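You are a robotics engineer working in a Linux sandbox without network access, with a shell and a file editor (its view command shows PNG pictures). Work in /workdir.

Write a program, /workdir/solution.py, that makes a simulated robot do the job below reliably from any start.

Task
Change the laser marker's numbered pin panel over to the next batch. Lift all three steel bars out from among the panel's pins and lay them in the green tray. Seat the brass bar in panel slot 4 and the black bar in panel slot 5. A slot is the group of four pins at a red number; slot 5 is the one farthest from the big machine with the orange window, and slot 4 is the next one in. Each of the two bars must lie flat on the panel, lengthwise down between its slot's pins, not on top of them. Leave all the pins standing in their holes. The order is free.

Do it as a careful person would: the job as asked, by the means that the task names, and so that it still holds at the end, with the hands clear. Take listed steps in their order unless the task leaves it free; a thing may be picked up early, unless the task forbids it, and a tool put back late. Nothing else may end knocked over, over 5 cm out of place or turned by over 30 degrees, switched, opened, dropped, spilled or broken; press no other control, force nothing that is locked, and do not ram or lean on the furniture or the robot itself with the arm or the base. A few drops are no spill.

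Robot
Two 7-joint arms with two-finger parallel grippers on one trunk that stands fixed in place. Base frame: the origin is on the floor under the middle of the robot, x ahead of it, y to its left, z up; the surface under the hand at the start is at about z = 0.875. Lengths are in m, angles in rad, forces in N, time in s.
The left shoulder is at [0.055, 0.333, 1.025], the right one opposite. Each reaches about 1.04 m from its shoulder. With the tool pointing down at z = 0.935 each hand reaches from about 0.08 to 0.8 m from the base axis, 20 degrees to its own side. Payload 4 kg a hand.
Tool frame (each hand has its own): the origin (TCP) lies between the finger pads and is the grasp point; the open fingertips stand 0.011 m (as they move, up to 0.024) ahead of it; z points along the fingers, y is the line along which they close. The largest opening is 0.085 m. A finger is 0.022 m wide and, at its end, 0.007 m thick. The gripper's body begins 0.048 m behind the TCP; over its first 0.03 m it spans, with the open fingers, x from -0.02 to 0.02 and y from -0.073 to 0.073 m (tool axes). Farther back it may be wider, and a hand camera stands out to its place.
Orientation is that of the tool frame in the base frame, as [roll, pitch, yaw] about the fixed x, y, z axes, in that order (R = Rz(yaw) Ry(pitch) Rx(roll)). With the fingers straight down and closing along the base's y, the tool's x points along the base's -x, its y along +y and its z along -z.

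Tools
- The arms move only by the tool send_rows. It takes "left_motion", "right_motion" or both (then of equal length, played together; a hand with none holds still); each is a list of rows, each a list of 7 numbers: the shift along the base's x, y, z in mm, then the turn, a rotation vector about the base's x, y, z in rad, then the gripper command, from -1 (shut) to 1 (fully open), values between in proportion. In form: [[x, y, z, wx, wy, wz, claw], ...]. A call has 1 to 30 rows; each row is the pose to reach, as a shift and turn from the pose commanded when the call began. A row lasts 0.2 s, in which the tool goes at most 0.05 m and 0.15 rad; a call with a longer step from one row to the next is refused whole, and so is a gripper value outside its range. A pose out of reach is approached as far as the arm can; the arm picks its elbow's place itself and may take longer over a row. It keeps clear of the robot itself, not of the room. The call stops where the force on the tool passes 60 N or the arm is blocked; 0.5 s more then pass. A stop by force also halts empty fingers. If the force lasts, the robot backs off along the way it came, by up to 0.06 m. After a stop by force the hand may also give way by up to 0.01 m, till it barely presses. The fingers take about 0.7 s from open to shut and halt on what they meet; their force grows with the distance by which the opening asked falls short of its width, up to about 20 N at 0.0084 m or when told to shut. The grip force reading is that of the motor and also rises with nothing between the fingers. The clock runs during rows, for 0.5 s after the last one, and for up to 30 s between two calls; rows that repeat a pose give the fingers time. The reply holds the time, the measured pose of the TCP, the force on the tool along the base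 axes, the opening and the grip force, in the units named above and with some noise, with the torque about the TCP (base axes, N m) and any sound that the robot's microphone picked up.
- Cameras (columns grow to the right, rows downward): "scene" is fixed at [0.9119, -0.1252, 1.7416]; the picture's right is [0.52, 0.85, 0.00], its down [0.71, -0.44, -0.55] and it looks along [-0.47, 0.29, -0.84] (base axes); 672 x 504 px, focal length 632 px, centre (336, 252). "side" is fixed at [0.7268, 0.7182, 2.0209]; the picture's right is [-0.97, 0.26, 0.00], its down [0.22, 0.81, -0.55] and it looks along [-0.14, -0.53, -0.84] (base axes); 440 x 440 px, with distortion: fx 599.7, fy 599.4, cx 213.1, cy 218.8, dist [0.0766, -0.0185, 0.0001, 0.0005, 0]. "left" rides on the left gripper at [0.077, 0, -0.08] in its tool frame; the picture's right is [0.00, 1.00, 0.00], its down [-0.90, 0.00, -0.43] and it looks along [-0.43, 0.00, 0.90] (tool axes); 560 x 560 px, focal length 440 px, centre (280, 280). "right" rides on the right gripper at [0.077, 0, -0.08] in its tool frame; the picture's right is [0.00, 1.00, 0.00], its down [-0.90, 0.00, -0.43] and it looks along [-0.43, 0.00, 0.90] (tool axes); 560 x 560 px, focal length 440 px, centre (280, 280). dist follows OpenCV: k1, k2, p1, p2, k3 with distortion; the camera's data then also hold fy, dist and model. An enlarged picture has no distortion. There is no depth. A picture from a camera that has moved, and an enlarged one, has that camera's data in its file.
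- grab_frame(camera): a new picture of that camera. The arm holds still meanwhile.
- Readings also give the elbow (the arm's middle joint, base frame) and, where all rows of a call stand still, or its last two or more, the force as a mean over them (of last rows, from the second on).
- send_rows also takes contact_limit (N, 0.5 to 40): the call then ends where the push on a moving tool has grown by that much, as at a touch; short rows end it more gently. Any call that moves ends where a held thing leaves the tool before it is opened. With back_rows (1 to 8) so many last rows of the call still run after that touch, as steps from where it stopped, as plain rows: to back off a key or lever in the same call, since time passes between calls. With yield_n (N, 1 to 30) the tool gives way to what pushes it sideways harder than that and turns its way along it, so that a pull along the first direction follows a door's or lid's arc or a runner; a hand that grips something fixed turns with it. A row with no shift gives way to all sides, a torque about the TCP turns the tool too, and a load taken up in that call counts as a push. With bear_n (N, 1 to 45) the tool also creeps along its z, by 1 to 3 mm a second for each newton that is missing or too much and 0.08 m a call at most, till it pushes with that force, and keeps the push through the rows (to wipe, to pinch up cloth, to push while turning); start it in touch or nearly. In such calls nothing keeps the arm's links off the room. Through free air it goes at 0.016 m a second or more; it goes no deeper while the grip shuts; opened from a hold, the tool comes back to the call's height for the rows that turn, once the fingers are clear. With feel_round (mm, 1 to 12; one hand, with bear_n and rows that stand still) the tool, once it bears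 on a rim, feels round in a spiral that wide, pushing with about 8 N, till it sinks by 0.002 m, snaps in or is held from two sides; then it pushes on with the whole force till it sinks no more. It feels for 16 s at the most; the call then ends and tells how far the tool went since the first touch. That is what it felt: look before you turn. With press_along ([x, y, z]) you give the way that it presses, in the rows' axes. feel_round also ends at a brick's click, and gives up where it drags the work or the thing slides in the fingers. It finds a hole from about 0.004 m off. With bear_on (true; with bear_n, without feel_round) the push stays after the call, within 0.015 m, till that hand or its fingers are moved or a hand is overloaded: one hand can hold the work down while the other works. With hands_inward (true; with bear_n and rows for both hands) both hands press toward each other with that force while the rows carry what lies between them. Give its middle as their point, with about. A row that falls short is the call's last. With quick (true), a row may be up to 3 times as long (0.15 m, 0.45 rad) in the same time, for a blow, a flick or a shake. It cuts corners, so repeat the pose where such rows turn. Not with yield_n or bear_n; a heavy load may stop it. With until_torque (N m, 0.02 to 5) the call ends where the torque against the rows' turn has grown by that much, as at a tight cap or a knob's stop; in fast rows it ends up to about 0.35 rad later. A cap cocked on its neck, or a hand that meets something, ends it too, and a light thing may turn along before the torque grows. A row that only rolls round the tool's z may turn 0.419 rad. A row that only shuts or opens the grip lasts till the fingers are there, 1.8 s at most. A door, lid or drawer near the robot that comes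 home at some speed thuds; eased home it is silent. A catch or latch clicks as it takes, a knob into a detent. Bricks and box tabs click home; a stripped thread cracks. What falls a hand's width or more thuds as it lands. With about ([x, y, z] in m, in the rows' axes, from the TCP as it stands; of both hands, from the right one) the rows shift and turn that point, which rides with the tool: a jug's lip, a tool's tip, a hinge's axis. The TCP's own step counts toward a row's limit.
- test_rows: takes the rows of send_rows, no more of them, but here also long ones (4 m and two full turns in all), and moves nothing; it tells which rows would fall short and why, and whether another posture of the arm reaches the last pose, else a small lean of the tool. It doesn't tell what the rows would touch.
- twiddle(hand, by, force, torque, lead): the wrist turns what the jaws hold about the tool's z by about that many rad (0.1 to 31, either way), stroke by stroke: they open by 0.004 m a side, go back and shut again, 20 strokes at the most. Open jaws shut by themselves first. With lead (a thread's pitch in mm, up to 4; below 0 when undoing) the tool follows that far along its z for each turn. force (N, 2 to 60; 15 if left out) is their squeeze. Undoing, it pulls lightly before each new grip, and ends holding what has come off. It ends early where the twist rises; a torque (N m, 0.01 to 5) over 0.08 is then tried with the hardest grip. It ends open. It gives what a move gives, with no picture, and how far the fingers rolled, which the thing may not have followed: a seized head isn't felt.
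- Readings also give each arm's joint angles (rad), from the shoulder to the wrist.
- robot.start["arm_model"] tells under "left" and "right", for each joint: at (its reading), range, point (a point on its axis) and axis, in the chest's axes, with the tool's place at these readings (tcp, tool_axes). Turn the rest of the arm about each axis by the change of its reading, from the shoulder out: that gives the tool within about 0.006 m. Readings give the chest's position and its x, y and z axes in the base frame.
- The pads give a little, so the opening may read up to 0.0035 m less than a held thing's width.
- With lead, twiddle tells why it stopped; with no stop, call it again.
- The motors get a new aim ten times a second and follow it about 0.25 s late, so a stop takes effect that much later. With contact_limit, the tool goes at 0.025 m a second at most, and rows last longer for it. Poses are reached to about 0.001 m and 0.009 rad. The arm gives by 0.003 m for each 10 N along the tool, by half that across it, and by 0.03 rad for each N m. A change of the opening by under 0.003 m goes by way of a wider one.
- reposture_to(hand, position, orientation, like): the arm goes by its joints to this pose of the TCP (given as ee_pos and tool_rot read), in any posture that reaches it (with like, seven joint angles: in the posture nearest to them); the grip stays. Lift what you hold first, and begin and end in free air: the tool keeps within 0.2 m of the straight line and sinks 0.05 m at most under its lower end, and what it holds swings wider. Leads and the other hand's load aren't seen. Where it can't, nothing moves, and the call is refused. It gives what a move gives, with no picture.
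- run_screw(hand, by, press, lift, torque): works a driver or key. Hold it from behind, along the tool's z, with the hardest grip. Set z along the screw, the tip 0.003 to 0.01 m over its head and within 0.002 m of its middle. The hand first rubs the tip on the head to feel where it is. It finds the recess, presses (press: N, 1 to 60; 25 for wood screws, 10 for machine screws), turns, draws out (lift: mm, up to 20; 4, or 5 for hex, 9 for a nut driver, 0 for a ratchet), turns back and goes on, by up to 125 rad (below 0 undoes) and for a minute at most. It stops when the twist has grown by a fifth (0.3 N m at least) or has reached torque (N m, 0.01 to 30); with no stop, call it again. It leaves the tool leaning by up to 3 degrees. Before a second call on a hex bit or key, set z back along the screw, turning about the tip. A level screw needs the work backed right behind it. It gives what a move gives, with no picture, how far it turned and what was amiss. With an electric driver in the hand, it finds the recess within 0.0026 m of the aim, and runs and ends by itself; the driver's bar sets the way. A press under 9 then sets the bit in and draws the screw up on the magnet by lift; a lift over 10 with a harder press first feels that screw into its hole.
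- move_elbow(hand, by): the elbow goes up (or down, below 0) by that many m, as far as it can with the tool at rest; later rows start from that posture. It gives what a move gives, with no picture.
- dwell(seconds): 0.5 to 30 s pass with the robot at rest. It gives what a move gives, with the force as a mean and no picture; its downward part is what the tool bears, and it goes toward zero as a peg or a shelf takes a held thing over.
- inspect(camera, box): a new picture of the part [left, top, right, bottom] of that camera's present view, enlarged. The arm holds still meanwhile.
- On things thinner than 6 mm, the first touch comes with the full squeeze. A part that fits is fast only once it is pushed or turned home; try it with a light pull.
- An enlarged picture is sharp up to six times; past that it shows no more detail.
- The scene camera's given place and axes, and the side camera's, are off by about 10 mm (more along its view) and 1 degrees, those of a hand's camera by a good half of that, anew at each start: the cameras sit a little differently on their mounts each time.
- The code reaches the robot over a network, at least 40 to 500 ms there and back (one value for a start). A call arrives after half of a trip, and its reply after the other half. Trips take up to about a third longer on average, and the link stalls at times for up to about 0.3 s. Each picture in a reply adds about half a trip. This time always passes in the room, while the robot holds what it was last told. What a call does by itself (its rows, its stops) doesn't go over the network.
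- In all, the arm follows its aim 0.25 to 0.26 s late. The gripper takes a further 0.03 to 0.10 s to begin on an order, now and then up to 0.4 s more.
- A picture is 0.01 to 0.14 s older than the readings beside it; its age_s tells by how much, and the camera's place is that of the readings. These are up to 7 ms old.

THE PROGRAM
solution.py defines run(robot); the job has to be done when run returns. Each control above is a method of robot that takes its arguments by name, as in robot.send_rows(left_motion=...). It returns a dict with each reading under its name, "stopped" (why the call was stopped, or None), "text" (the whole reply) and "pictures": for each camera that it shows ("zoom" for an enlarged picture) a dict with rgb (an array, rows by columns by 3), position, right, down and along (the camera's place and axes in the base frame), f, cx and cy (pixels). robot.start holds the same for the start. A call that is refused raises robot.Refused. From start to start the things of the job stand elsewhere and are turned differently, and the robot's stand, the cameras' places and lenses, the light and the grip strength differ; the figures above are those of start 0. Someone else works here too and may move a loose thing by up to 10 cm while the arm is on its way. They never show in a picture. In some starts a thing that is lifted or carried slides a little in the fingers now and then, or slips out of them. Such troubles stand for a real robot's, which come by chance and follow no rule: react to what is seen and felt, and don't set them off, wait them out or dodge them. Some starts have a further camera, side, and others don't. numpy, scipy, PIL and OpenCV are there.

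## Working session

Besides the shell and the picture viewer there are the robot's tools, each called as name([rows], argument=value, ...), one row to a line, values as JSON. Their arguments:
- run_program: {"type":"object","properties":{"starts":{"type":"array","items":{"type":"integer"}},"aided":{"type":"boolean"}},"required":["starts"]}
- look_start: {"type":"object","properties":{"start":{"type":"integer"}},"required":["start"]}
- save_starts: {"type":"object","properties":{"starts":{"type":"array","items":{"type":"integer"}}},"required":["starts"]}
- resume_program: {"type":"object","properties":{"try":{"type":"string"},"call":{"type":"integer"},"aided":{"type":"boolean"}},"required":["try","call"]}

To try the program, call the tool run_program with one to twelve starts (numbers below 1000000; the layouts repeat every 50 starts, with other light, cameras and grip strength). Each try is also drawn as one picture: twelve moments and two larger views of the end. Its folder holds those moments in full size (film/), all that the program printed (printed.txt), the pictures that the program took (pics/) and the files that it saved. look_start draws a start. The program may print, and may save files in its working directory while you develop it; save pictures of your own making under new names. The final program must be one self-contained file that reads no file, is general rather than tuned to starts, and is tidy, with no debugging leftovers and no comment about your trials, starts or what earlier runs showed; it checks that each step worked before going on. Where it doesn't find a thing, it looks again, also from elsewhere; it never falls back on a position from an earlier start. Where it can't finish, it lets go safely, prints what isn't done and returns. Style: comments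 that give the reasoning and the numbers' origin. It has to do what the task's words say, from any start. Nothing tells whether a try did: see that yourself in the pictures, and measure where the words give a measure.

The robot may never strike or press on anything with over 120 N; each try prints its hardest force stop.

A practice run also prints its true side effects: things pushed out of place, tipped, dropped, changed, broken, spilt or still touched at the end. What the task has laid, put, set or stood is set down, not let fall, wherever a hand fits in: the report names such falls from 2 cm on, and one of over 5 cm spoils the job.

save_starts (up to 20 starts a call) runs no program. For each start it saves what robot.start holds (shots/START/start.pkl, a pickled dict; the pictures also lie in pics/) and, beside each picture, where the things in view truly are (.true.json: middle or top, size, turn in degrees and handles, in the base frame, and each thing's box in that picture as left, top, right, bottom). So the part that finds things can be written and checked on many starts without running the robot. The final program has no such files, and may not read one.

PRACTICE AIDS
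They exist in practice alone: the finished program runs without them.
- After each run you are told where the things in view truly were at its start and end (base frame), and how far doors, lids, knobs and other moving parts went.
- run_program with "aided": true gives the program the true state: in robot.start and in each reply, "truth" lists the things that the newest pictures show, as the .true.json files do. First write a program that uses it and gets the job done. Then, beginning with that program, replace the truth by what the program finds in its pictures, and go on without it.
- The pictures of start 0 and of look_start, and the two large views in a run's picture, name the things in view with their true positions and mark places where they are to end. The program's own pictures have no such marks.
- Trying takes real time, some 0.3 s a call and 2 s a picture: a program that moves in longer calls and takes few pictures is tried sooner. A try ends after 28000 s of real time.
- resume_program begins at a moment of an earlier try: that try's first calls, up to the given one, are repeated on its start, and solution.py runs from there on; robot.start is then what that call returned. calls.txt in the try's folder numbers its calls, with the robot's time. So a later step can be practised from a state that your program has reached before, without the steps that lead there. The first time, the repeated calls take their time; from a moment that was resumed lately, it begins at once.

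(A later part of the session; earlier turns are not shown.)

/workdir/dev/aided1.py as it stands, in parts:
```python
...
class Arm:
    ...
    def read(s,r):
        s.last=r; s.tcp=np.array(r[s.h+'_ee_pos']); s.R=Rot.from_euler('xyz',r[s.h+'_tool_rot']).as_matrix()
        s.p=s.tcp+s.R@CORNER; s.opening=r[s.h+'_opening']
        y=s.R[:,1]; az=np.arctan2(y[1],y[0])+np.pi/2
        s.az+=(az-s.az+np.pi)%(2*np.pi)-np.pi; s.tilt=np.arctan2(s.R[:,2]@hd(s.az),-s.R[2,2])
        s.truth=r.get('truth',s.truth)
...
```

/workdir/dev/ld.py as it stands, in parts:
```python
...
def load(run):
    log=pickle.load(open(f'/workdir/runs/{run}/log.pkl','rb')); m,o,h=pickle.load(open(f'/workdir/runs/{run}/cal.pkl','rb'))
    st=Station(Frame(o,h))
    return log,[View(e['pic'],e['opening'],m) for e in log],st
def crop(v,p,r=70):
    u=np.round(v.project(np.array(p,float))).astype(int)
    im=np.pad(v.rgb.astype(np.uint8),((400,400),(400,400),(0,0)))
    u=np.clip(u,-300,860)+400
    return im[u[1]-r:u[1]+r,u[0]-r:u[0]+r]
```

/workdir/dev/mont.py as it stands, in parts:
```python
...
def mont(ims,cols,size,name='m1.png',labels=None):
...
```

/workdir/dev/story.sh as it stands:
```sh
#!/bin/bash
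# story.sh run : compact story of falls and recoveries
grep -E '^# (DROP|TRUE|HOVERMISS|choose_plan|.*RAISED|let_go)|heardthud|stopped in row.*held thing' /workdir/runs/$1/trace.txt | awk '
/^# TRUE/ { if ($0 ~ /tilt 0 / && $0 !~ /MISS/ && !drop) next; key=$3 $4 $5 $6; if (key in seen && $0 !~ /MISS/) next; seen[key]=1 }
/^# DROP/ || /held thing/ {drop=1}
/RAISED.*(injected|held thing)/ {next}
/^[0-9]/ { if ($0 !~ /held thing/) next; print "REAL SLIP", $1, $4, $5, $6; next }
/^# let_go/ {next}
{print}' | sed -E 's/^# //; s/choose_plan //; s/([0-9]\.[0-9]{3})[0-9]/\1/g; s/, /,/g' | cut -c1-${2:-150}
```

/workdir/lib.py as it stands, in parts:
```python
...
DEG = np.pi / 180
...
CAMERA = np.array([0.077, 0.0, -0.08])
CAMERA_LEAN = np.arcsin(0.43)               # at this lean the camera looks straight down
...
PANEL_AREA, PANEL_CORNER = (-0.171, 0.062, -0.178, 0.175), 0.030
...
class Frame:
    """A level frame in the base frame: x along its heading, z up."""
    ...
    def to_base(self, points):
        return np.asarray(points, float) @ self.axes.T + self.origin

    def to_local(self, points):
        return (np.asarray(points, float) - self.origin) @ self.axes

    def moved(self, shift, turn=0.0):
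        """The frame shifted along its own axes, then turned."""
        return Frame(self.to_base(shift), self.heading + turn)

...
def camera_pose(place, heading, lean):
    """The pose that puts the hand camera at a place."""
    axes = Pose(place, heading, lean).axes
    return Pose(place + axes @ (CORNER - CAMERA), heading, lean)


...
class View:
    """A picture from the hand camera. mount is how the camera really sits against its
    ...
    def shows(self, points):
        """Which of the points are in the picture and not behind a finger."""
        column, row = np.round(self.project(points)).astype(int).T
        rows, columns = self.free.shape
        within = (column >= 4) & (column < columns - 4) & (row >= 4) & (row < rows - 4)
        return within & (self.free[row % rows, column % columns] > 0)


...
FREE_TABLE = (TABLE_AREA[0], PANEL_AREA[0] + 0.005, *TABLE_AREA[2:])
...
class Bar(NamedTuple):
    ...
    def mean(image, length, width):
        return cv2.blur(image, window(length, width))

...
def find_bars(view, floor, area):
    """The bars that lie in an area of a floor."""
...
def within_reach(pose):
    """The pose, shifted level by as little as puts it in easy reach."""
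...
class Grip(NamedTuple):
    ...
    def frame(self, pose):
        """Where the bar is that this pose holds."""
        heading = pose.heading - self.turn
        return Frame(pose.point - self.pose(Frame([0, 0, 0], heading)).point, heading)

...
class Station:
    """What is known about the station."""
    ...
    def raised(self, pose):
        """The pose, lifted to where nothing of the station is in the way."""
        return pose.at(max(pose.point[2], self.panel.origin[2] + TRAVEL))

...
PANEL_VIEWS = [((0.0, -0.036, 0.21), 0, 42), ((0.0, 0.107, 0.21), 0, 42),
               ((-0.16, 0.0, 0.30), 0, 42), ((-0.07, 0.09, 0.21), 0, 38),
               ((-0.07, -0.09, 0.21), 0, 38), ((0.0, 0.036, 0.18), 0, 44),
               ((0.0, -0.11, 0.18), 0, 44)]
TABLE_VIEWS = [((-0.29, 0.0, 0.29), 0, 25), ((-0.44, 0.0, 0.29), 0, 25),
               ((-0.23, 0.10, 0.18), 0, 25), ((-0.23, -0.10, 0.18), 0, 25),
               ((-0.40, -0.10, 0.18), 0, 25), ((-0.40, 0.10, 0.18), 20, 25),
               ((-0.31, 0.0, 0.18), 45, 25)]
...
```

```bash
cd /workdir && cat dev/ld.py dev/mont.py dev/mkset.py dev/ev.py; for s in 2 20 19 14 5; do echo == $s; dev/story.sh 011_start$s 170 | grep -v "tilt 0 " ; done
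```

```text
import sys,pickle; sys.path[:0]=['/workdir','/workdir/dev']
from lib import *
import lib
from mont import mont
def load(run):
    log=pickle.load(open(f'/workdir/runs/{run}/log.pkl','rb')); m,o,h=pickle.load(open(f'/workdir/runs/{run}/cal.pkl','rb'))
    st=Station(Frame(o,h))
    return log,[View(e['pic'],e['opening'],m) for e in log],st
def crop(v,p,r=70):
    u=np.round(v.project(np.array(p,float))).astype(int)
    im=np.pad(v.rgb.astype(np.uint8),((400,400),(400,400),(0,0)))
    u=np.clip(u,-300,860)+400
    return im[u[1]-r:u[1]+r,u[0]-r:u[0]+r]
import cv2,numpy as np
def mont(ims,cols,size,name='m1.png',labels=None):
    o=[]
    for i,im in enumerate(ims):
        if im.ndim==2: im=np.dstack([im]*3)
        s=size/max(im.shape[:2]); im=cv2.resize(np.ascontiguousarray(im[:,:,::-1]).astype(np.uint8),None,fx=s,fy=s,interpolation=cv2.INTER_AREA if s<1 else cv2.INTER_CUBIC)
        c=np.zeros((size,size,3),np.uint8); c[:im.shape[0],:im.shape[1]]=im[:size,:size]
        if labels: cv2.putText(c,str(labels[i]),(3,16),0,.5,(0,0,0),3); cv2.putText(c,str(labels[i]),(3,16),0,.5,(0,255,255),1)
        o.append(c)
    while len(o)%cols: o.append(o[0]*0)
    cv2.imwrite('/workdir/'+name,np.vstack([np.hstack(o[i:i+cols]) for i in range(0,len(o),cols)]))
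# collect (view, station, true bars) from aided runs into one pickle
from ld import *
import glob,os,sys
S=[]
for d in sorted(glob.glob('/workdir/runs/0*_start*')):
    run=os.path.basename(d)
    if int(run[:3])<10 or not os.path.exists(d+'/cal.pkl'): continue
    log=pickle.load(open(d+'/log.pkl','rb'))
    if not log[0]['truth']: continue
    m,o,h=pickle.load(open(d+'/cal.pkl','rb')); panel=Frame(o,h)
    for i,e in enumerate(log):
        if i<6: continue
        T=[t for t in e['truth'] if t['name'].endswith(' bar')]
        if e['opening']<0.014 or any(t['centre'][2]>0.985 or 0.9<t['centre'][2]<0.96 for t in T): continue
        S.append(dict(run=run,i=i,pic=e['pic'],opening=e['opening'],mount=m,panel=(o,h),T=T,tray=[t for t in e['truth'] if t['name']=='marked-parts tray']))
pickle.dump(S,open('set.pkl','wb')); print(len(S))
from ld import *
import time,multiprocessing as mp
cv2.setNumThreads(1)
def cases():
    S=pickle.load(open('set.pkl','rb')); seen=set(); true=[]; full=[]
    # brass on edge from an unaided run
    log=pickle.load(open('/workdir/runs/009_start26/log.pkl','rb')); m,o,h=pickle.load(open('/workdir/runs/009_start26/cal.pkl','rb'))
    for i in (111,118): S.append(dict(run='009_start26',i=i,pic=log[i]['pic'],opening=.085,mount=m,panel=(o,h),T=[dict(name='brass bar',centre=[.467,.244,.881],yaw=25,tilt=90,foot_top_z=[.875,.888])],part=1))
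    for i in (69,71,76): S.append(dict(run='009_start26',i=i,pic=log[i]['pic'],opening=.085,mount=m,panel=(o,h),T=[dict(name='steel bar',centre=[.5412,.108,.879],yaw=140,tilt=2,foot_top_z=[.875,.883])],part=1))
    for s in S:
        v=View(s['pic'],s['opening'],s['mount']); panel=Frame(*s['panel']); cam=tuple(np.round(panel.to_local(v.place)/.03))
        s['hover']=s['opening']<.08
        for t in s['T']:
            f=Frame(t['centre'],(t['yaw']+90)*DEG); key=(s['run'],cam,tuple(np.round(np.array(t['centre'])/.01)),t['tilt'])
            if key in seen or not v.shows(f.to_base([[-.04,0,0],[0,0,0],[.04,0,0]])).all(): continue
            onpanel=t['centre'][2]>.95; d=v.place-t['centre']; off=np.degrees(np.arctan2(np.hypot(*d[:2]),d[2]))
            if off>33 or (not s['hover'] and not onpanel and panel.to_local(v.place)[0]>-.15): continue
            if s['hover'] and level_distance(v.place,t['centre'])>.09: continue
            seen.add(key); true.append((s,t))
        if not s['hover'] and not s.get('part') and (s['run'],cam) not in seen: seen.add((s['run'],cam)); full.append(s)
    return true,full
def one_true(a):
    s,t=a; v=View(s['pic'],s['opening'],s['mount']); st=Frame(*s['panel']); c=np.array(t['centre'])
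    floor=st if c[2]>.95 else st.moved((0.002-PANEL_HEIGHT)*UP)
    f=Frame(at_height(c,floor.origin[2]),(t['yaw']+90)*DEG)
    h=t['foot_top_z'][1]-t['foot_top_z'][0]
    cls=('edge' if h>.0095 else t['name'][:5]+('P' if c[2]>.95 else 'T' if t['foot_top_z'][0]<.8785 else 'Y'))
    if cls=='edge' and s['hover']:
        x,y,_=floor.to_local(c); lib.LEAST_RATING=.03; b=lib.find_bars(v,floor,(x-.008,x+.008,y-.008,y+.008))
        if b: f=Frame(f.origin,b[0].frame.heading)
    if s['hover']:
        lib.LEAST_RATING=-1; r=[]; o=lib.peak
        lib.peak=lambda *a:(r.append(o(*a)),r[-1])[1]
        g=lib.measure_bar(v,Frame(at_height(f.origin,max(t['foot_top_z'][0],floor.origin[2]-.002))+[.001,.002,0],f.heading+.03)); lib.peak=o
        return 'H'+cls,r[-1][1],f.to_local(g.origin)[:2]*1000,wrap(g.heading-f.heading,np.pi)/DEG,s['run'],s['i']
    x,y,_=floor.to_local(c); lib.LEAST_RATING=.03
    b=lib.find_bars(v,floor,(x-.006,x+.006,y-.006,y+.006))
    if not b: return cls,0,np.zeros(2),0,s['run'],s['i']
    return cls,b[0].rating,f.to_local(b[0].frame.origin)[:2]*1000,wrap(b[0].frame.heading-f.heading,np.pi)/DEG,s['run'],s['i']
def one_full(s):
    v=View(s['pic'],s['opening'],s['mount']); st=Frame(*s['panel']); lib.LEAST_RATING=.08
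    p=st.to_local(v.place)[0]>-.2
    b=lib.find_bars(v,st,PANEL_AREA) if p else lib.find_bars(v,st.moved((0.002-PANEL_HEIGHT)*UP),FREE_TABLE)
    b=[x for x in b if not any(level_distance(x.frame.origin,t['centre'])<.010 for t in s['T'])]
    return (b[0].rating,np.round(st.to_local(b[0].frame.origin),3).tolist(),round((b[0].frame.heading-st.heading)/DEG),s['run'],s['i']) if b else (0,)
def main(step=3,dofull=True):
    true,full=cases(); t=time.time()
    with mp.Pool(2) as P:
        R=P.map(one_true,true); F=P.map(one_full,full[::step]) if dofull else []
    R=[({'Hb':'Hcol','bl':'col','br':'col'}.get(r[0][:2],r[0]),*r[1:]) for r in R]
    for c in sorted({r[0] for r in R}):
        q=sorted([r for r in R if r[0]==c],key=lambda r:r[1]); x=np.array([r[1] for r in q]); e=np.abs([[*r[2],r[3]] for r in q if r[1]>.2] or [[0,0,0]])
        print(f"{c:8s} n{len(q):3d} min/10/50 {x[0]:.2f} {np.percentile(x,10):.2f} {np.median(x):.2f} err90 {np.round(np.percentile(e,90,axis=0),1)} max {np.round(e.max(0),1)}",[(r[4][2:].replace('_start','s'),r[5],round(r[1],2)) for r in q[:2]])
    for f in sorted(F,key=lambda f:-f[0])[:5]: print('false',round(f[0],2),f[1:])
    print(len(true),len(F),round(time.time()-t),'s')
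if __name__=='__main__':
    for a in sys.argv[1:]:
        k,v=a.split('='); lib.P[k]=float(v)
    main()
== 2
[steelF([0.787,0.110,0.962],45.0)r0.43] -> [G(t0 a0 l46 o0.028) F([0.468,-0.145,0.880],454.5) True]
DROP steel at [-0.408,-0.026,-0.061]
TRUE steel [-0.41,-0.026,-0.078] yaw -305.0 tilt 2 [0.88,0.888] 0.480 pics 12-16
[steelF([0.688,0.215,0.962],45.0)r0.41] -> [G(t0 a0 l46 o0.028) F([0.427,-0.100,0.880],471.0) True]
[steelF([0.736,0.160,0.962],45.0)r0.40] -> [G(t0 a0 l46 o0.028) F([0.387,-0.102,0.880],306.0) True]
[steelF([0.463,-0.147,0.880],100.0)r0.48] -> [G(t0 a0 l46 o0.028) F([0.468,-0.144,0.880],456.0) True]
[brassF([0.472,0.048,0.877],45.0)r0.45] -> [G(t0 a0 l46 o0.028) F([0.686,0.212,0.962],45.0) True]
DROP brass at [-0.266,0.107,-0.078]
[brassF([0.472,0.048,0.877],45.0)r0.46] -> [G(t0 a0 l46 o0.028) F([0.686,0.212,0.962],45.0) True]
DROP brass at [-0.191,0.084,0.032]
TRUE brass [-0.227,0.132,-0.084] yaw -147.0 tilt 180 [0.875,0.881] 0.406 pics 31-35
[blackF([0.539,0.000,0.877],160.0)r0.46] -> [G(t180 a0 l46 o0.028) F([0.635,0.262,0.962],-135.0) True]
[brassF([0.482,0.092,0.877],80.0)r0.41] -> [G(t0 a0 l46 o0.028) F([0.686,0.212,0.962],45.0) True]
== 20
[steelF([0.859,0.110,0.961],44.9)r0.46] -> [G(t0 a0 l46 o0.028) F([0.435,0.010,0.879],329.9) True]
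DROP steel at [-0.372,0.158,-0.053]
TRUE steel [-0.364,0.143,-0.076] yaw -71.0 tilt 7 [0.879,0.894] 0.407 pics 11-15
[steelF([0.761,0.214,0.961],44.9)r0.47] -> [G(t0 a0 l46 o0.028) F([0.425,-0.031,0.879],329.9) True]
[steelF([0.809,0.159,0.961],44.9)r0.44] -> [G(t0 a0 l46 o0.028) F([0.409,-0.089,0.879],134.9) True]
REAL SLIP 66 [0.809,0.158,0.976]
TRUE steel [-0.367,0.143,-0.076] yaw -70.0 tilt 7 [0.879,0.894] 0.384 pics 19-23
[steelF([0.809,0.160,0.961],44.9)r0.44] -> [G(t0 a0 l46 o0.028) F([0.408,-0.091,0.879],134.9) True]
DROP steel at [-0.001,-0.001,0.015]
[steelF([0.809,0.161,0.961],44.9)r0.36] -> [G(t0 a0 l46 o0.028) F([0.408,-0.091,0.879],134.9) True]
[steelF([0.450,0.002,0.876],154.9)r0.39] -> [G(t180 a0 l46 o0.028) F([0.435,0.010,0.879],149.9) True]
[blackF([0.616,-0.022,0.876],44.9)r0.54] -> [G(t0 a0 l46 o0.028) F([0.708,0.261,0.961],44.9) True]
DROP black at [0.002,0.144,0.014]
TRUE black [0.002,0.147,0.007] yaw -181.0 tilt 90 [0.962,0.975] 0.258 pics 36-50
[blackF([0.710,0.263,0.961],44.9)r0.26] -> [G(t0 a0 l46 o0.028) F([0.708,0.261,0.961],44.9) True]
DROP black at [-0.247,0.04,-0.07]
TRUE black [-0.247,0.039,-0.079] yaw -251.0 tilt 90 [0.877,0.89] 0.437 pics 52-56
[brassF([0.545,0.047,0.876],44.9)r0.49] -> [G(t0 a0 l46 o0.028) F([0.759,0.211,0.961],44.9) True]
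DROP brass at [-0.073,0.062,0.031]
[brassF([0.673,0.086,0.961],209.9)r0.40] -> [G(t180 a0 l46 o0.028) F([0.759,0.211,0.961],-135.1) True]
DROP brass at [-0.148,0.045,0.016]
[brassF([0.673,0.085,0.961],209.9)r0.40] -> [G(t180 a0 l46 o0.028) F([0.759,0.211,0.961],-135.1) True]
REAL SLIP 290 [0.667,0.088,0.994]
[brassF([0.671,0.085,0.961],209.9)r0.49] -> [G(t180 a0 l46 o0.028) F([0.759,0.211,0.961],-135.1) True]
[blackF([0.609,0.012,0.876],44.9)r0.48] -> [G(t0 a0 l46 o0.028) F([0.708,0.261,0.961],44.9) True]
REAL SLIP 355 [0.608,0.014,0.892]
TRUE black [-0.248,0.039,-0.079] yaw -251.0 tilt 90 [0.877,0.89] 0.342 pics 106-110
[blackF([0.608,0.012,0.876],44.9)r0.34] -> [G(t0 a0 l46 o0.028) F([0.708,0.261,0.961],44.9) True]
TRUE black [-0.247,0.054,-0.082] yaw -180.0 tilt 180 [0.877,0.883] 0.523 pics 112-116
[blackF([0.598,0.022,0.876],44.9)r0.52] -> [G(t0 a0 l46 o0.028) F([0.708,0.261,0.961],44.9) True]
REAL SLIP 402 [0.709,0.265,0.992]
TRUE black [-0.094,0.118,0.003] yaw -180.0 tilt 180 [0.962,0.968] 0.563 pics 118-132
[blackF([0.661,0.176,0.961],44.9)r0.56] -> [G(t0 a0 l46 o0.028) F([0.708,0.261,0.961],44.9) True]
== 19
[steelF([0.687,0.213,0.962],45.1)r0.44] -> [G(t0 a0 l46 o0.028) F([0.612,-0.129,0.88],462.1) True]
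REAL SLIP 29 [0.65,0.033,0.995]
[steelF([0.787,0.109,0.962],45.1)r0.50] -> [G(t0 a0 l46 o0.028) F([0.655,-0.090,0.88],462.1) True]
[steelF([0.736,0.160,0.962],45.1)r0.44] -> [G(t0 a0 l46 o0.028) F([0.588,-0.150,0.88],312.1) True]
DROP steel at [-0.312,-0.102,-0.052]
TRUE steel [-0.294,-0.086,-0.07] yaw -2.0 tilt 81 [0.881,0.904] 0.302 pics 29-43
[steelF([0.686,0.120,0.962],110.1)r0.41] -> [G(t-90 a0 l46 o0.078) F([0.449,-0.039,0.876],90.1) False]
DROP steel at [-0.059,0.005,0.009]
[steelF([0.686,0.120,0.962],110.1)r0.39] -> [G(t-90 a0 l46 o0.078) F([0.449,-0.039,0.876],90.1) False]
survey RAISED Setback('out of reach')
[steelF([0.448,-0.040,0.877],90.1)r0.46] -> [G(t0 a0 l46 o0.028) F([0.588,-0.150,0.88],312.1) True]
[steelF([0.594,-0.104,0.877],180.1)r0.28] -> [G(t180 a-0.024 l25 o0.028) F([0.621,-0.120,0.88],312.1) True]
TRUE steel [-0.241,-0.017,-0.079] yaw -294.0 tilt 90 [0.877,0.89] 0.257 pics 87-101
[steelF([0.579,-0.022,0.877],185.1)r0.26] -> [G(t180 a0 l46 o0.028) F([0.621,-0.120,0.88],492.1) True]
TRUE steel [-0.253,-0.007,-0.082] yaw -137.0 tilt 180 [0.877,0.883] 0.255 pics 103-117
[steelF([0.563,-0.024,0.877],90.1)r0.26] -> [G(t0 a0 l46 o0.028) F([0.621,-0.120,0.88],312.1) True]
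[blackF([0.481,-0.126,0.877],80.1)r0.54] -> [G(t0 a0 l46 o0.028) F([0.635,0.261,0.962],45.1) True]
DROP black at [-0.383,-0.022,-0.076]
[brassF([0.472,0.047,0.877],45.1)r0.52] -> [G(t0 a0 l46 o0.028) F([0.686,0.211,0.962],45.1) True]
DROP brass at [0.001,0.072,0.032]
[brassF([0.666,0.187,0.962],55.1)r0.30] -> [G(t0 a-0.016 l46 o0.028) F([0.519,0.031,0.876],45.1) False]
DROP brass at [-0.047,0.067,0.012]
[brassF([0.665,0.186,0.962],55.1)r0.30] -> [G(t0 a-0.016 l46 o0.028) F([0.519,0.031,0.876],45.1) False]
DROP brass at [-0.261,0.062,-0.085]
TRUE brass [-0.242,0.062,-0.082] yaw 0.0 tilt 4 [0.875,0.885] 0.427 pics 159-163
[blackF([0.478,-0.126,0.877],80.1)r0.45] -> [G(t0 a0 l46 o0.028) F([0.635,0.261,0.962],45.1) True]
REAL SLIP 481 [0.494,-0.103,0.908]
[blackF([0.500,-0.095,0.877],95.1)r0.46] -> [G(t0 a0 l46 o0.028) F([0.635,0.261,0.962],45.1) True]
[brassF([0.520,0.031,0.877],45.1)r0.44] -> [G(t0 a0 l46 o0.028) F([0.686,0.211,0.962],45.1) True]
== 14
[steelF([0.822,0.074,0.962],45.0)r0.39] -> [G(t0 a0 l46 o0.028) F([0.649,-0.186,0.880],417.0) True]
DROP steel at [-0.307,-0.135,-0.079]
TRUE steel [-0.241,0.064,-0.082] yaw 37.0 tilt 3 [0.875,0.885] 0.351 pics 13-17
[steelF([0.771,0.124,0.962],45.0)r0.40] -> [G(t0 a0 l46 o0.028) F([0.649,-0.186,0.880],417.0) True]
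[steelF([0.724,0.178,0.962],45.0)r0.39] -> [G(t0 a0 l46 o0.028) F([0.700,-0.219,0.880],417.0) True]
DROP steel at [0.003,0.073,0.009]
[steelF([0.723,0.178,0.962],45.0)r0.39] -> [G(t0 a0 l46 o0.028) F([0.700,-0.219,0.880],417.0) True]
[steelF([0.554,-0.001,0.877],80.0)r0.35] -> [G(t0 a0 l46 o0.028) F([0.599,-0.154,0.880],417.0) True]
[blackF([0.579,-0.058,0.877],45.0)r0.54] -> [G(t0 a0 l46 o0.028) F([0.670,0.226,0.962],45.0) True]
[brassF([0.507,0.011,0.877],45.0)r0.51] -> [G(t0 a0 l46 o0.028) F([0.721,0.175,0.962],45.0) True]
DROP brass at [0.002,0.072,0.019]
[brassF([0.722,0.176,0.962],45.0)r0.37] -> [G(t0 a0 l46 o0.028) F([0.721,0.175,0.962],45.0) True]
DROP brass at [-0.003,0.071,0.003]
TRUE brass [-0.241,0.063,-0.082] yaw 0.0 tilt 4 [0.875,0.884] 0.370 pics 43-47
[brassF([0.554,-0.003,0.877],45.0)r0.37] -> [G(t0 a0 l46 o0.028) F([0.721,0.175,0.962],45.0) True]
DROP brass at [-0.0,0.072,0.007]
[brassF([0.721,0.176,0.962],45.0)r0.40] -> [G(t0 a0 l46 o0.028) F([0.721,0.175,0.962],45.0) True]
DROP brass at [-0.051,0.066,0.031]
[brassF([0.722,0.177,0.962],50.0)r0.35] -> [G(t0 a0 l46 o0.028) F([0.721,0.175,0.962],45.0) True]
== 5
[steelF([0.725,0.180,0.962],45.0)r0.42] -> [G(t0 a0 l46 o0.028) F([0.540,-0.245,0.880],427.5) True]
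DROP steel at [-0.427,-0.1,-0.058]
[steelF([0.823,0.076,0.962],45.0)r0.42] -> [G(t0 a0 l46 o0.028) F([0.484,-0.222,0.880],442.5) True]
DROP steel at [-0.452,-0.044,-0.068]
[steelF([0.772,0.126,0.962],45.0)r0.38] -> [G(t0 a0 l46 o0.028) F([0.443,-0.205,0.880],457.5) True]
[steelF([0.483,-0.222,0.880],85.0)r0.43] -> [G(t0 a0 l46 o0.02) F([0.484,-0.222,0.880],442.5) True]
REAL SLIP 88 [0.484,-0.222,0.909]
[steelF([0.483,-0.222,0.880],85.0)r0.52] -> [G(t0 a0 l46 o0.02) F([0.484,-0.222,0.880],442.5) True]
DROP steel at [-0.452,-0.044,-0.069]
[steelF([0.482,-0.223,0.880],85.0)r0.52] -> [G(t0 a0 l46 o0.02) F([0.484,-0.222,0.880],442.5) True]
[steelF([0.542,-0.244,0.880],65.0)r0.39] -> [G(t0 a0 l46 o0.02) F([0.540,-0.245,0.880],427.5) True]
DROP steel at [-0.428,-0.099,-0.084]
TRUE steel [-0.326,-0.099,-0.083] yaw 0.0 tilt 7 [0.875,0.884] 0.402 pics 41-45
[steelF([0.612,-0.173,0.877],45.0)r0.40] -> [G(t0 a0 l46 o0.028) F([0.540,-0.245,0.880],427.5) True]
DROP steel at [-0.428,-0.098,-0.083]
TRUE steel [-0.325,-0.099,-0.083] yaw 0.0 tilt 7 [0.875,0.884] 0.457 pics 48-52
[steelF([0.612,-0.172,0.877],45.0)r0.46] -> [G(t0 a0 l46 o0.028) F([0.540,-0.245,0.880],427.5) True]
DROP steel at [-0.43,-0.099,-0.075]
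[steelF([0.537,-0.247,0.880],70.0)r0.43] -> [G(t0 a0 l46 o0.028) F([0.540,-0.245,0.880],427.5) True]
[brassF([0.509,0.013,0.877],45.0)r0.48] -> [G(t0 a0 l46 o0.028) F([0.722,0.177,0.962],45.0) True]
[blackF([0.570,-0.070,0.877],150.0)r0.48] -> [G(t180 a0 l46 o0.028) F([0.671,0.228,0.962],-135.0) True]
```

```bash
cd /workdir/dev && cat > b1.py <<'E'
from ld import *
log,V,st=load('011_start26')
p=st.panel.to_base([-0.069,0.015,0.007])
ims=[];lab=[]
lib.LEAST_RATING=.03
for i in range(26,41):
    v=V[i]
    if st.panel.to_local(v.place)[0]<-.2: continue
    b=lib.find_bars(v,st.panel,(-.079,-.059,.005,.025))
    ims.append(crop(v,p,110)); lab.append(f"{i} "+(f"{b[0].rating:.2f} {(b[0].frame.heading-st.panel.heading)/DEG:.0f}" if b else '-'))
for i in range(86,101):
    v=V[i]
    if st.panel.to_local(v.place)[0]<-.2: continue
    q=np.array([0.796,0.094,0.968]); x,y,_=st.panel.to_local(q)
    b=lib.find_bars(v,st.panel,(x-.006,x+.006,y-.006,y+.006))
    if b and b[0].rating>.2: ims.append(crop(v,q,110)); lab.append(f"{i} "+(f"{b[0].rating:.2f} {(b[0].frame.heading-st.panel.heading)/DEG:.0f}" if b else '-'))
mont(ims,4,300,labels=lab)
E
python b1.py
```

```text
(no output)
```

View /workdir/m1.png

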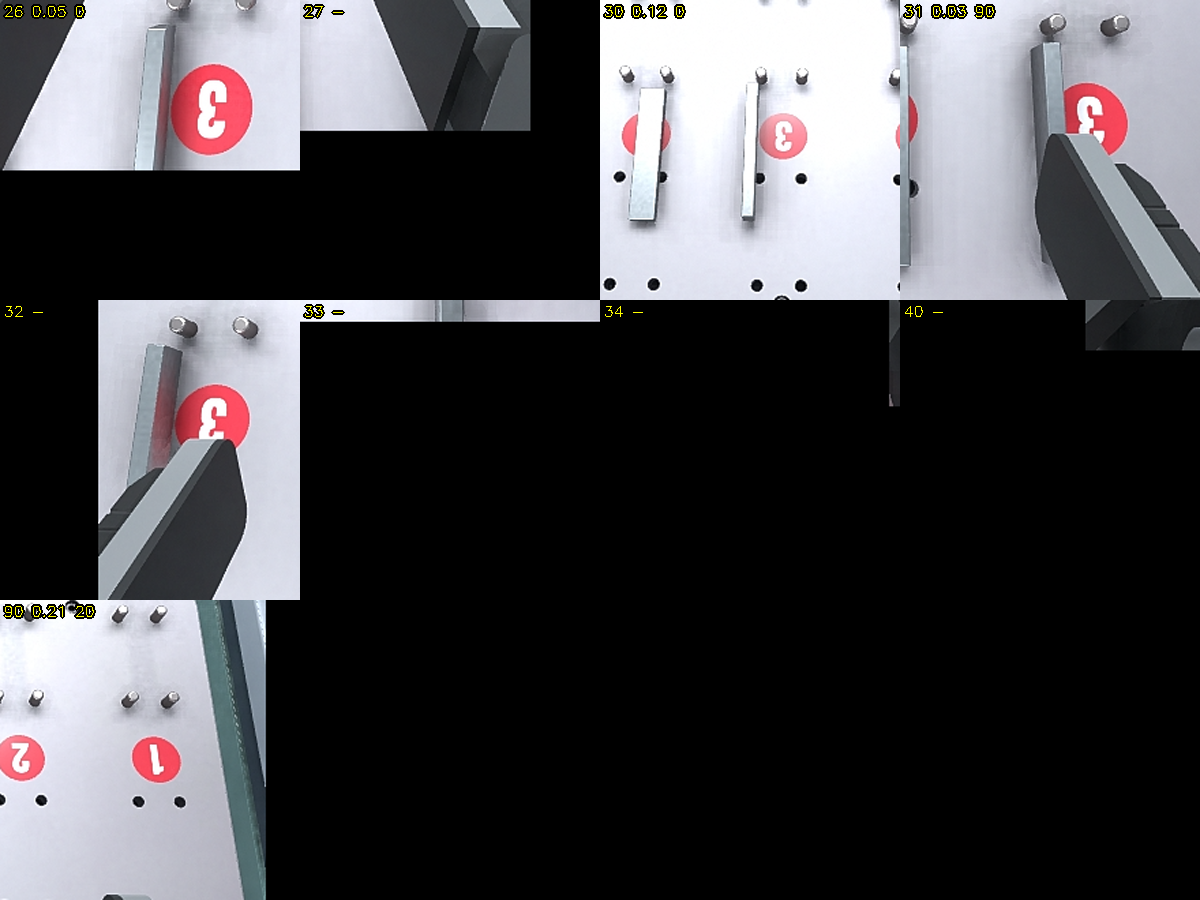

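```bash
cd /workdir/dev && cat > cov.py <<'E'
from ld import *
def fake(st,vp):
    place,turn,lean=vp; panel=st.panel
    pose=within_reach(st.raised(camera_pose(panel.to_base(place),panel.heading+turn*DEG,lean*DEG)))
    A=pose.axes; s,c=np.sin(CAMERA_LEAN),np.cos(CAMERA_LEAN)
    C=A@np.array([[0,-c,-s],[1,0,0],[0,-s,c]])
    pic=dict(rgb=np.zeros((560,560,3)),f=440,cx=280,cy=280,position=pose.tcp+A@CAMERA,right=C[:,0],down=C[:,1],along=C[:,2])
    return View(pic,.085,np.zeros(6)),pose
def cover(st,views,floor,area,maxd=.26,maxa=27):
    xs=np.arange(area[0]+.02,area[1]-.01,.02); ys=np.arange(area[2]+.02,area[3]-.01,.025); out=np.zeros((len(xs),len(ys)),int)
    for i,x in enumerate(xs):
        for j,y in enumerate(ys):
            n=[]
            for h in range(0,180,30):
                f=floor.moved([x,y,.006],h*DEG); P=f.to_base([[a,b,0] for a in (-.042,-.02,0,.02,.042) for b in (-.008,.008)]); k=0
                for v in views:
                    d=v.place-f.origin
                    k+= bool(np.linalg.norm(d)<maxd and np.hypot(*d[:2])<np.tan(maxa*DEG)*d[2] and v.shows(P).all())
                n.append(k)
            out[i,j]=min(n)
    for x,r in zip(xs[::-1],out[::-1]): print(f'{x:6.2f}',''.join(map(str,r[::-1])))
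if __name__=='__main__':
  for o in ([.737,.161,.962],[.808,.161,.962],[.737,.232,.962]):
    st=Station(Frame(o,45*DEG)); print(o)
    V=[fake(st,v) for v in PANEL_VIEWS+TABLE_VIEWS]
    print([np.round(st.panel.to_local(v.place),2).tolist() for v,_ in V])
    cover(st,[v for v,_ in V[:len(PANEL_VIEWS)]],st.panel,PANEL_AREA)
    cover(st,[v for v,_ in V[len(PANEL_VIEWS):]],st.table,FREE_TABLE,.31)
E
python cov.py
```

```text
[0.737, 0.161, 0.962]
[[0.0, -0.04, 0.21], [-0.0, 0.11, 0.21], [-0.16, -0.0, 0.3], [-0.07, 0.09, 0.21], [-0.07, -0.09, 0.21], [-0.0, 0.04, 0.18], [-0.0, -0.11, 0.18], [-0.29, 0.0, 0.29], [-0.44, -0.0, 0.29], [-0.23, 0.1, 0.18], [-0.23, -0.1, 0.18], [-0.4, -0.1, 0.18], [-0.4, 0.1, 0.18], [-0.31, -0.0, 0.18]]
  0.05 1111111111110
  0.03 0221111111200
  0.01 1221200221210
 -0.01 1221111221111
 -0.03 0111000011110
 -0.05 0111000011100
 -0.07 0111000001100
 -0.09 0011000001100
 -0.11 0000000000000
 -0.13 0000000000000
 -0.15 0000000000000
 -0.19 11111123321111111
 -0.21 11111223322111111
 -0.23 11112222222111110
 -0.25 00112221112111100
 -0.27 00123311112211000
 -0.29 01233321123222100
 -0.31 11233322223222110
 -0.33 11233322223322111
 -0.35 11122223322221111
 -0.37 11112213222221111
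 -0.39 11111111222211111
 -0.41 11111111012111100
 -0.43 11111110001111000
 -0.45 00011110001111000
 -0.47 00011110001111000
 -0.49 00001111001111000
[0.808, 0.161, 0.962]
[[-0.04, -0.02, 0.21], [-0.01, 0.11, 0.21], [-0.16, 0.0, 0.3], [-0.07, 0.09, 0.21], [-0.08, -0.09, 0.21], [-0.0, 0.04, 0.18], [-0.04, -0.09, 0.18], [-0.29, -0.0, 0.29], [-0.44, 0.0, 0.29], [-0.23, 0.1, 0.18], [-0.23, -0.1, 0.18], [-0.4, -0.1, 0.18], [-0.4, 0.1, 0.18], [-0.31, 0.0, 0.18]]
  0.05 1112121110000
  0.03 1222221122110
  0.01 1221211222210
 -0.01 1221112212211
 -0.03 0111011212110
 -0.05 0111001111100
 -0.07 0111000011100
 -0.09 0011000001100
 -0.11 0000000000000
 -0.13 0000000000000
 -0.15 0000000000000
 -0.19 11111123321111111
 -0.21 11111223322111111
 -0.23 11112222222111110
 -0.25 00112221112111100
 -0.27 00123311112211000
 -0.29 01233321123222100
 -0.31 11233322223222110
 -0.33 11233322223322111
 -0.35 11122223322221111
 -0.37 11112213222221111
 -0.39 11111111222211111
 -0.41 11111111012111100
 -0.43 11111110001111000
 -0.45 00011110001111000
 -0.47 00011110001111000
 -0.49 00001111001111000
[0.737, 0.232, 0.962]
[[-0.01, -0.03, 0.21], [-0.0, 0.11, 0.21], [-0.16, 0.0, 0.3], [-0.07, 0.09, 0.21], [-0.07, -0.09, 0.21], [-0.0, 0.04, 0.18], [-0.01, -0.11, 0.18], [-0.29, -0.0, 0.29], [-0.44, -0.0, 0.29], [-0.23, 0.1, 0.18], [-0.23, -0.1, 0.18], [-0.4, -0.1, 0.18], [-0.4, 0.1, 0.18], [-0.31, -0.0, 0.18]]
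  0.05 1111121122110
  0.03 0222111112210
  0.01 1221201221210
 -0.01 1221111211211
 -0.03 0111000011110
 -0.05 0111000011100
 -0.07 0111000001100
 -0.09 0011000001100
 -0.11 0000000000000
 -0.13 0000000000000
 -0.15 0000000000000
 -0.19 11111123321111111
 -0.21 11111223322111111
 -0.23 11112222222111110
 -0.25 00112221112111100
 -0.27 00123311112211000
 -0.29 01233321123222100
 -0.31 11233322223222110
 -0.33 11233322223322111
 -0.35 11122223322221111
 -0.37 11112213222221111
 -0.39 11111111222211111
 -0.41 11111111012111100
 -0.43 11111110001111000
 -0.45 00011110001111000
 -0.47 00011110001111000
 -0.49 00001111001111000
```

```bash
cd /workdir/dev && cat > cov2.py <<'E'
from cov import *
sts=[Station(Frame(o,45*DEG)) for o in ([.737,.161,.962],[.808,.161,.962],[.737,.232,.962])]
def probes(floor,area):
    F=[floor.moved([x,y,.006],h*DEG) for x in np.arange(area[0]+.025,area[1]-.02,.02) for y in np.arange(area[2]+.025,area[3]-.02,.025) for h in range(0,180,45)]
    return np.array([f.origin for f in F]),np.array([f.to_base([[a,b,0] for a in (-.042,-.02,0,.02,.042) for b in (-.008,.008)]) for f in F])
def vis(vp,PR,maxd,maxa):
    o=[]
    for st,(C,P) in zip(sts,PR):
        v,_=fake(st,vp); d=v.place-C
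        o.append((np.linalg.norm(d,axis=1)<maxd)&(np.hypot(d[:,0],d[:,1])<np.tan(maxa*DEG)*d[:,2])&v.shows(P.reshape(-1,3)).reshape(len(C),-1).all(1))
    return np.concatenate(o)
def opt(fixed,cands,PR,n,maxd,maxa):
    base=sum(vis(v,PR,maxd,maxa).astype(int) for v in fixed); M=np.array([vis(c,PR,maxd,maxa) for c in cands]).astype(np.int8)
    val=np.array([0,1,1.4,1.5]+[1.5]*20); ch=[]
    for it in range(n*4):
        if len(ch)==n: ch.pop(0)
        cur=base+M[ch].sum(0); ch.append(int(val[cur+M].sum(1).argmax()))
    cur=base+M[ch].sum(0); print(n,(cur>0).mean().round(2),(cur>1).mean().round(2),[cands[c] for c in ch])
PR=[probes(s.panel,PANEL_AREA) for s in sts]
c=[((round(x,2),round(y,2),h),0,l) for x in np.arange(-.18,.01,.02) for y in np.arange(-.12,.121,.02) for h in (.21,) for l in (25,32,42)]
cur=sum(vis(v,PR,.26,27).astype(int) for v in PANEL_VIEWS); print((cur>0).mean(),(cur>1).mean())
for n in (5,6,7): opt(PANEL_VIEWS[:2],c,PR,n,.26,27)
PR=[probes(s.table,FREE_TABLE) for s in sts]
c=[((round(x,2),round(y,2),h),0,l) for x in np.arange(-.48,-.19,.02) for y in np.arange(-.16,.161,.02) for h in (.15,.18) for l in (15,25)]
cur=sum(vis(v,PR,.31,27).astype(int) for v in TABLE_VIEWS); print((cur>0).mean(),(cur>1).mean())
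for n in (5,6,7): opt(TABLE_VIEWS[:2],c,PR,n,.31,27)
E
python cov2.py | sed 's/np.float64//g'
```

```text
0.6173076923076923 0.23653846153846153
5 0.95 0.68 [(((-0.06), (0.06), 0.21), 0, 25), (((-0.0), (-0.1), 0.21), 0, 25), (((-0.06), (0.1), 0.21), 0, 25), (((-0.12), (-0.08), 0.21), 0, 25), (((-0.04), (-0.1), 0.21), 0, 42)]
6 0.98 0.78 [(((-0.06), (0.06), 0.21), 0, 32), (((-0.0), (-0.12), 0.21), 0, 25), (((-0.06), (0.1), 0.21), 0, 25), (((-0.12), (-0.08), 0.21), 0, 25), (((-0.04), (-0.1), 0.21), 0, 42), (((-0.14), (0.06), 0.21), 0, 25)]
7 0.99 0.84 [(((-0.06), (0.06), 0.21), 0, 32), (((-0.1), (-0.08), 0.21), 0, 25), (((-0.06), (0.1), 0.21), 0, 25), (((-0.14), (-0.08), 0.21), 0, 25), (((-0.04), (-0.1), 0.21), 0, 42), (((-0.14), (0.06), 0.21), 0, 25), (((-0.06), (-0.1), 0.21), 0, 32)]
0.9044117647058824 0.3915441176470588
5 0.95 0.55 [(((-0.24), (-0.1), 0.18), 0, 15), (((-0.36), (-0.1), 0.18), 0, 25), (((-0.3), (0.1), 0.18), 0, 25), (((-0.42), (-0.08), 0.18), 0, 15), (((-0.38), (0.1), 0.18), 0, 25)]
6 0.99 0.7 [(((-0.42), (0.08), 0.18), 0, 15), (((-0.3), (-0.1), 0.18), 0, 25), (((-0.24), (0.08), 0.18), 0, 15), (((-0.42), (-0.1), 0.18), 0, 15), (((-0.36), (0.1), 0.18), 0, 25), (((-0.3), (-0.14), 0.18), 0, 25)]
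7 0.99 0.8 [(((-0.24), (0.08), 0.18), 0, 15), (((-0.3), (-0.1), 0.18), 0, 25), (((-0.3), (0.1), 0.18), 0, 25), (((-0.42), (-0.1), 0.18), 0, 15), (((-0.38), (0.1), 0.18), 0, 25), (((-0.3), (-0.14), 0.18), 0, 25), (((-0.44), (0.08), 0.18), 0, 15)]
```

```bash
cd /workdir/dev && cat > cov3.py <<'E'
src=open('cov2.py').read().split('PR=[probes')[0]; exec(src)
def ev(views,PR,d):
    cur=sum(vis(v,PR,d,27).astype(int) for v in views); return len(views),(cur>0).mean().round(2),(cur>1).mean().round(2)
PR=[probes(s.panel,PANEL_AREA) for s in sts]
for rows in (((-0.14,25),(-0.08,30),(-0.02,42)),((-0.14,25),(-0.05,36)),((-0.13,25),(-0.04,40)),((-0.15,25),(-0.09,28),(-0.03,40))):
  for ys in ((-.1,0,.1),(-.09,.08)):
    print(rows,ys,ev(PANEL_VIEWS[:2]+[((x,y,.21),0,l) for x,l in rows for y in ys],PR,.26))
PR=[probes(s.table,FREE_TABLE) for s in sts]
for xs in ((-.24,-.33,-.42),(-.25,-.34,-.43),(-.25,-.40)):
  for ys in ((-.11,.1),(-.13,0,.12)):
    for l in (15,20,25): print(xs,ys,l,ev(TABLE_VIEWS[:2]+[((x,y,.18),0,l) for x in xs for y in ys],PR,.31))
E
python cov3.py | sed 's/np.float64//g'
```

```text
((-0.14, 25), (-0.08, 30), (-0.02, 42)) (-0.1, 0, 0.1) (11, (0.99), (0.84))
((-0.14, 25), (-0.08, 30), (-0.02, 42)) (-0.09, 0.08) (8, (0.97), (0.65))
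((-0.14, 25), (-0.05, 36)) (-0.1, 0, 0.1) (8, (0.98), (0.61))
((-0.14, 25), (-0.05, 36)) (-0.09, 0.08) (6, (0.92), (0.34))
((-0.13, 25), (-0.04, 40)) (-0.1, 0, 0.1) (8, (0.97), (0.55))
((-0.13, 25), (-0.04, 40)) (-0.09, 0.08) (6, (0.91), (0.29))
((-0.15, 25), (-0.09, 28), (-0.03, 40)) (-0.1, 0, 0.1) (11, (0.99), (0.88))
((-0.15, 25), (-0.09, 28), (-0.03, 40)) (-0.09, 0.08) (8, (0.97), (0.67))
(-0.24, -0.33, -0.42) (-0.11, 0.1) 15 (8, (0.99), (0.6))
(-0.24, -0.33, -0.42) (-0.11, 0.1) 20 (8, (0.97), (0.63))
(-0.24, -0.33, -0.42) (-0.11, 0.1) 25 (8, (0.94), (0.64))
(-0.24, -0.33, -0.42) (-0.13, 0, 0.12) 15 (11, (1.0), (0.81))
(-0.24, -0.33, -0.42) (-0.13, 0, 0.12) 20 (11, (0.99), (0.81))
(-0.24, -0.33, -0.42) (-0.13, 0, 0.12) 25 (11, (0.99), (0.81))
(-0.25, -0.34, -0.43) (-0.11, 0.1) 15 (8, (1.0), (0.59))
(-0.25, -0.34, -0.43) (-0.11, 0.1) 20 (8, (0.98), (0.63))
(-0.25, -0.34, -0.43) (-0.11, 0.1) 25 (8, (0.95), (0.64))
(-0.25, -0.34, -0.43) (-0.13, 0, 0.12) 15 (11, (1.0), (0.81))
(-0.25, -0.34, -0.43) (-0.13, 0, 0.12) 20 (11, (1.0), (0.83))
(-0.25, -0.34, -0.43) (-0.13, 0, 0.12) 25 (11, (0.99), (0.82))
(-0.25, -0.4) (-0.11, 0.1) 15 (6, (0.97), (0.17))
(-0.25, -0.4) (-0.11, 0.1) 20 (6, (0.94), (0.22))
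(-0.25, -0.4) (-0.11, 0.1) 25 (6, (0.9), (0.25))
(-0.25, -0.4) (-0.13, 0, 0.12) 15 (8, (0.99), (0.56))
(-0.25, -0.4) (-0.13, 0, 0.12) 20 (8, (0.99), (0.56))
(-0.25, -0.4) (-0.13, 0, 0.12) 25 (8, (0.97), (0.56))
```

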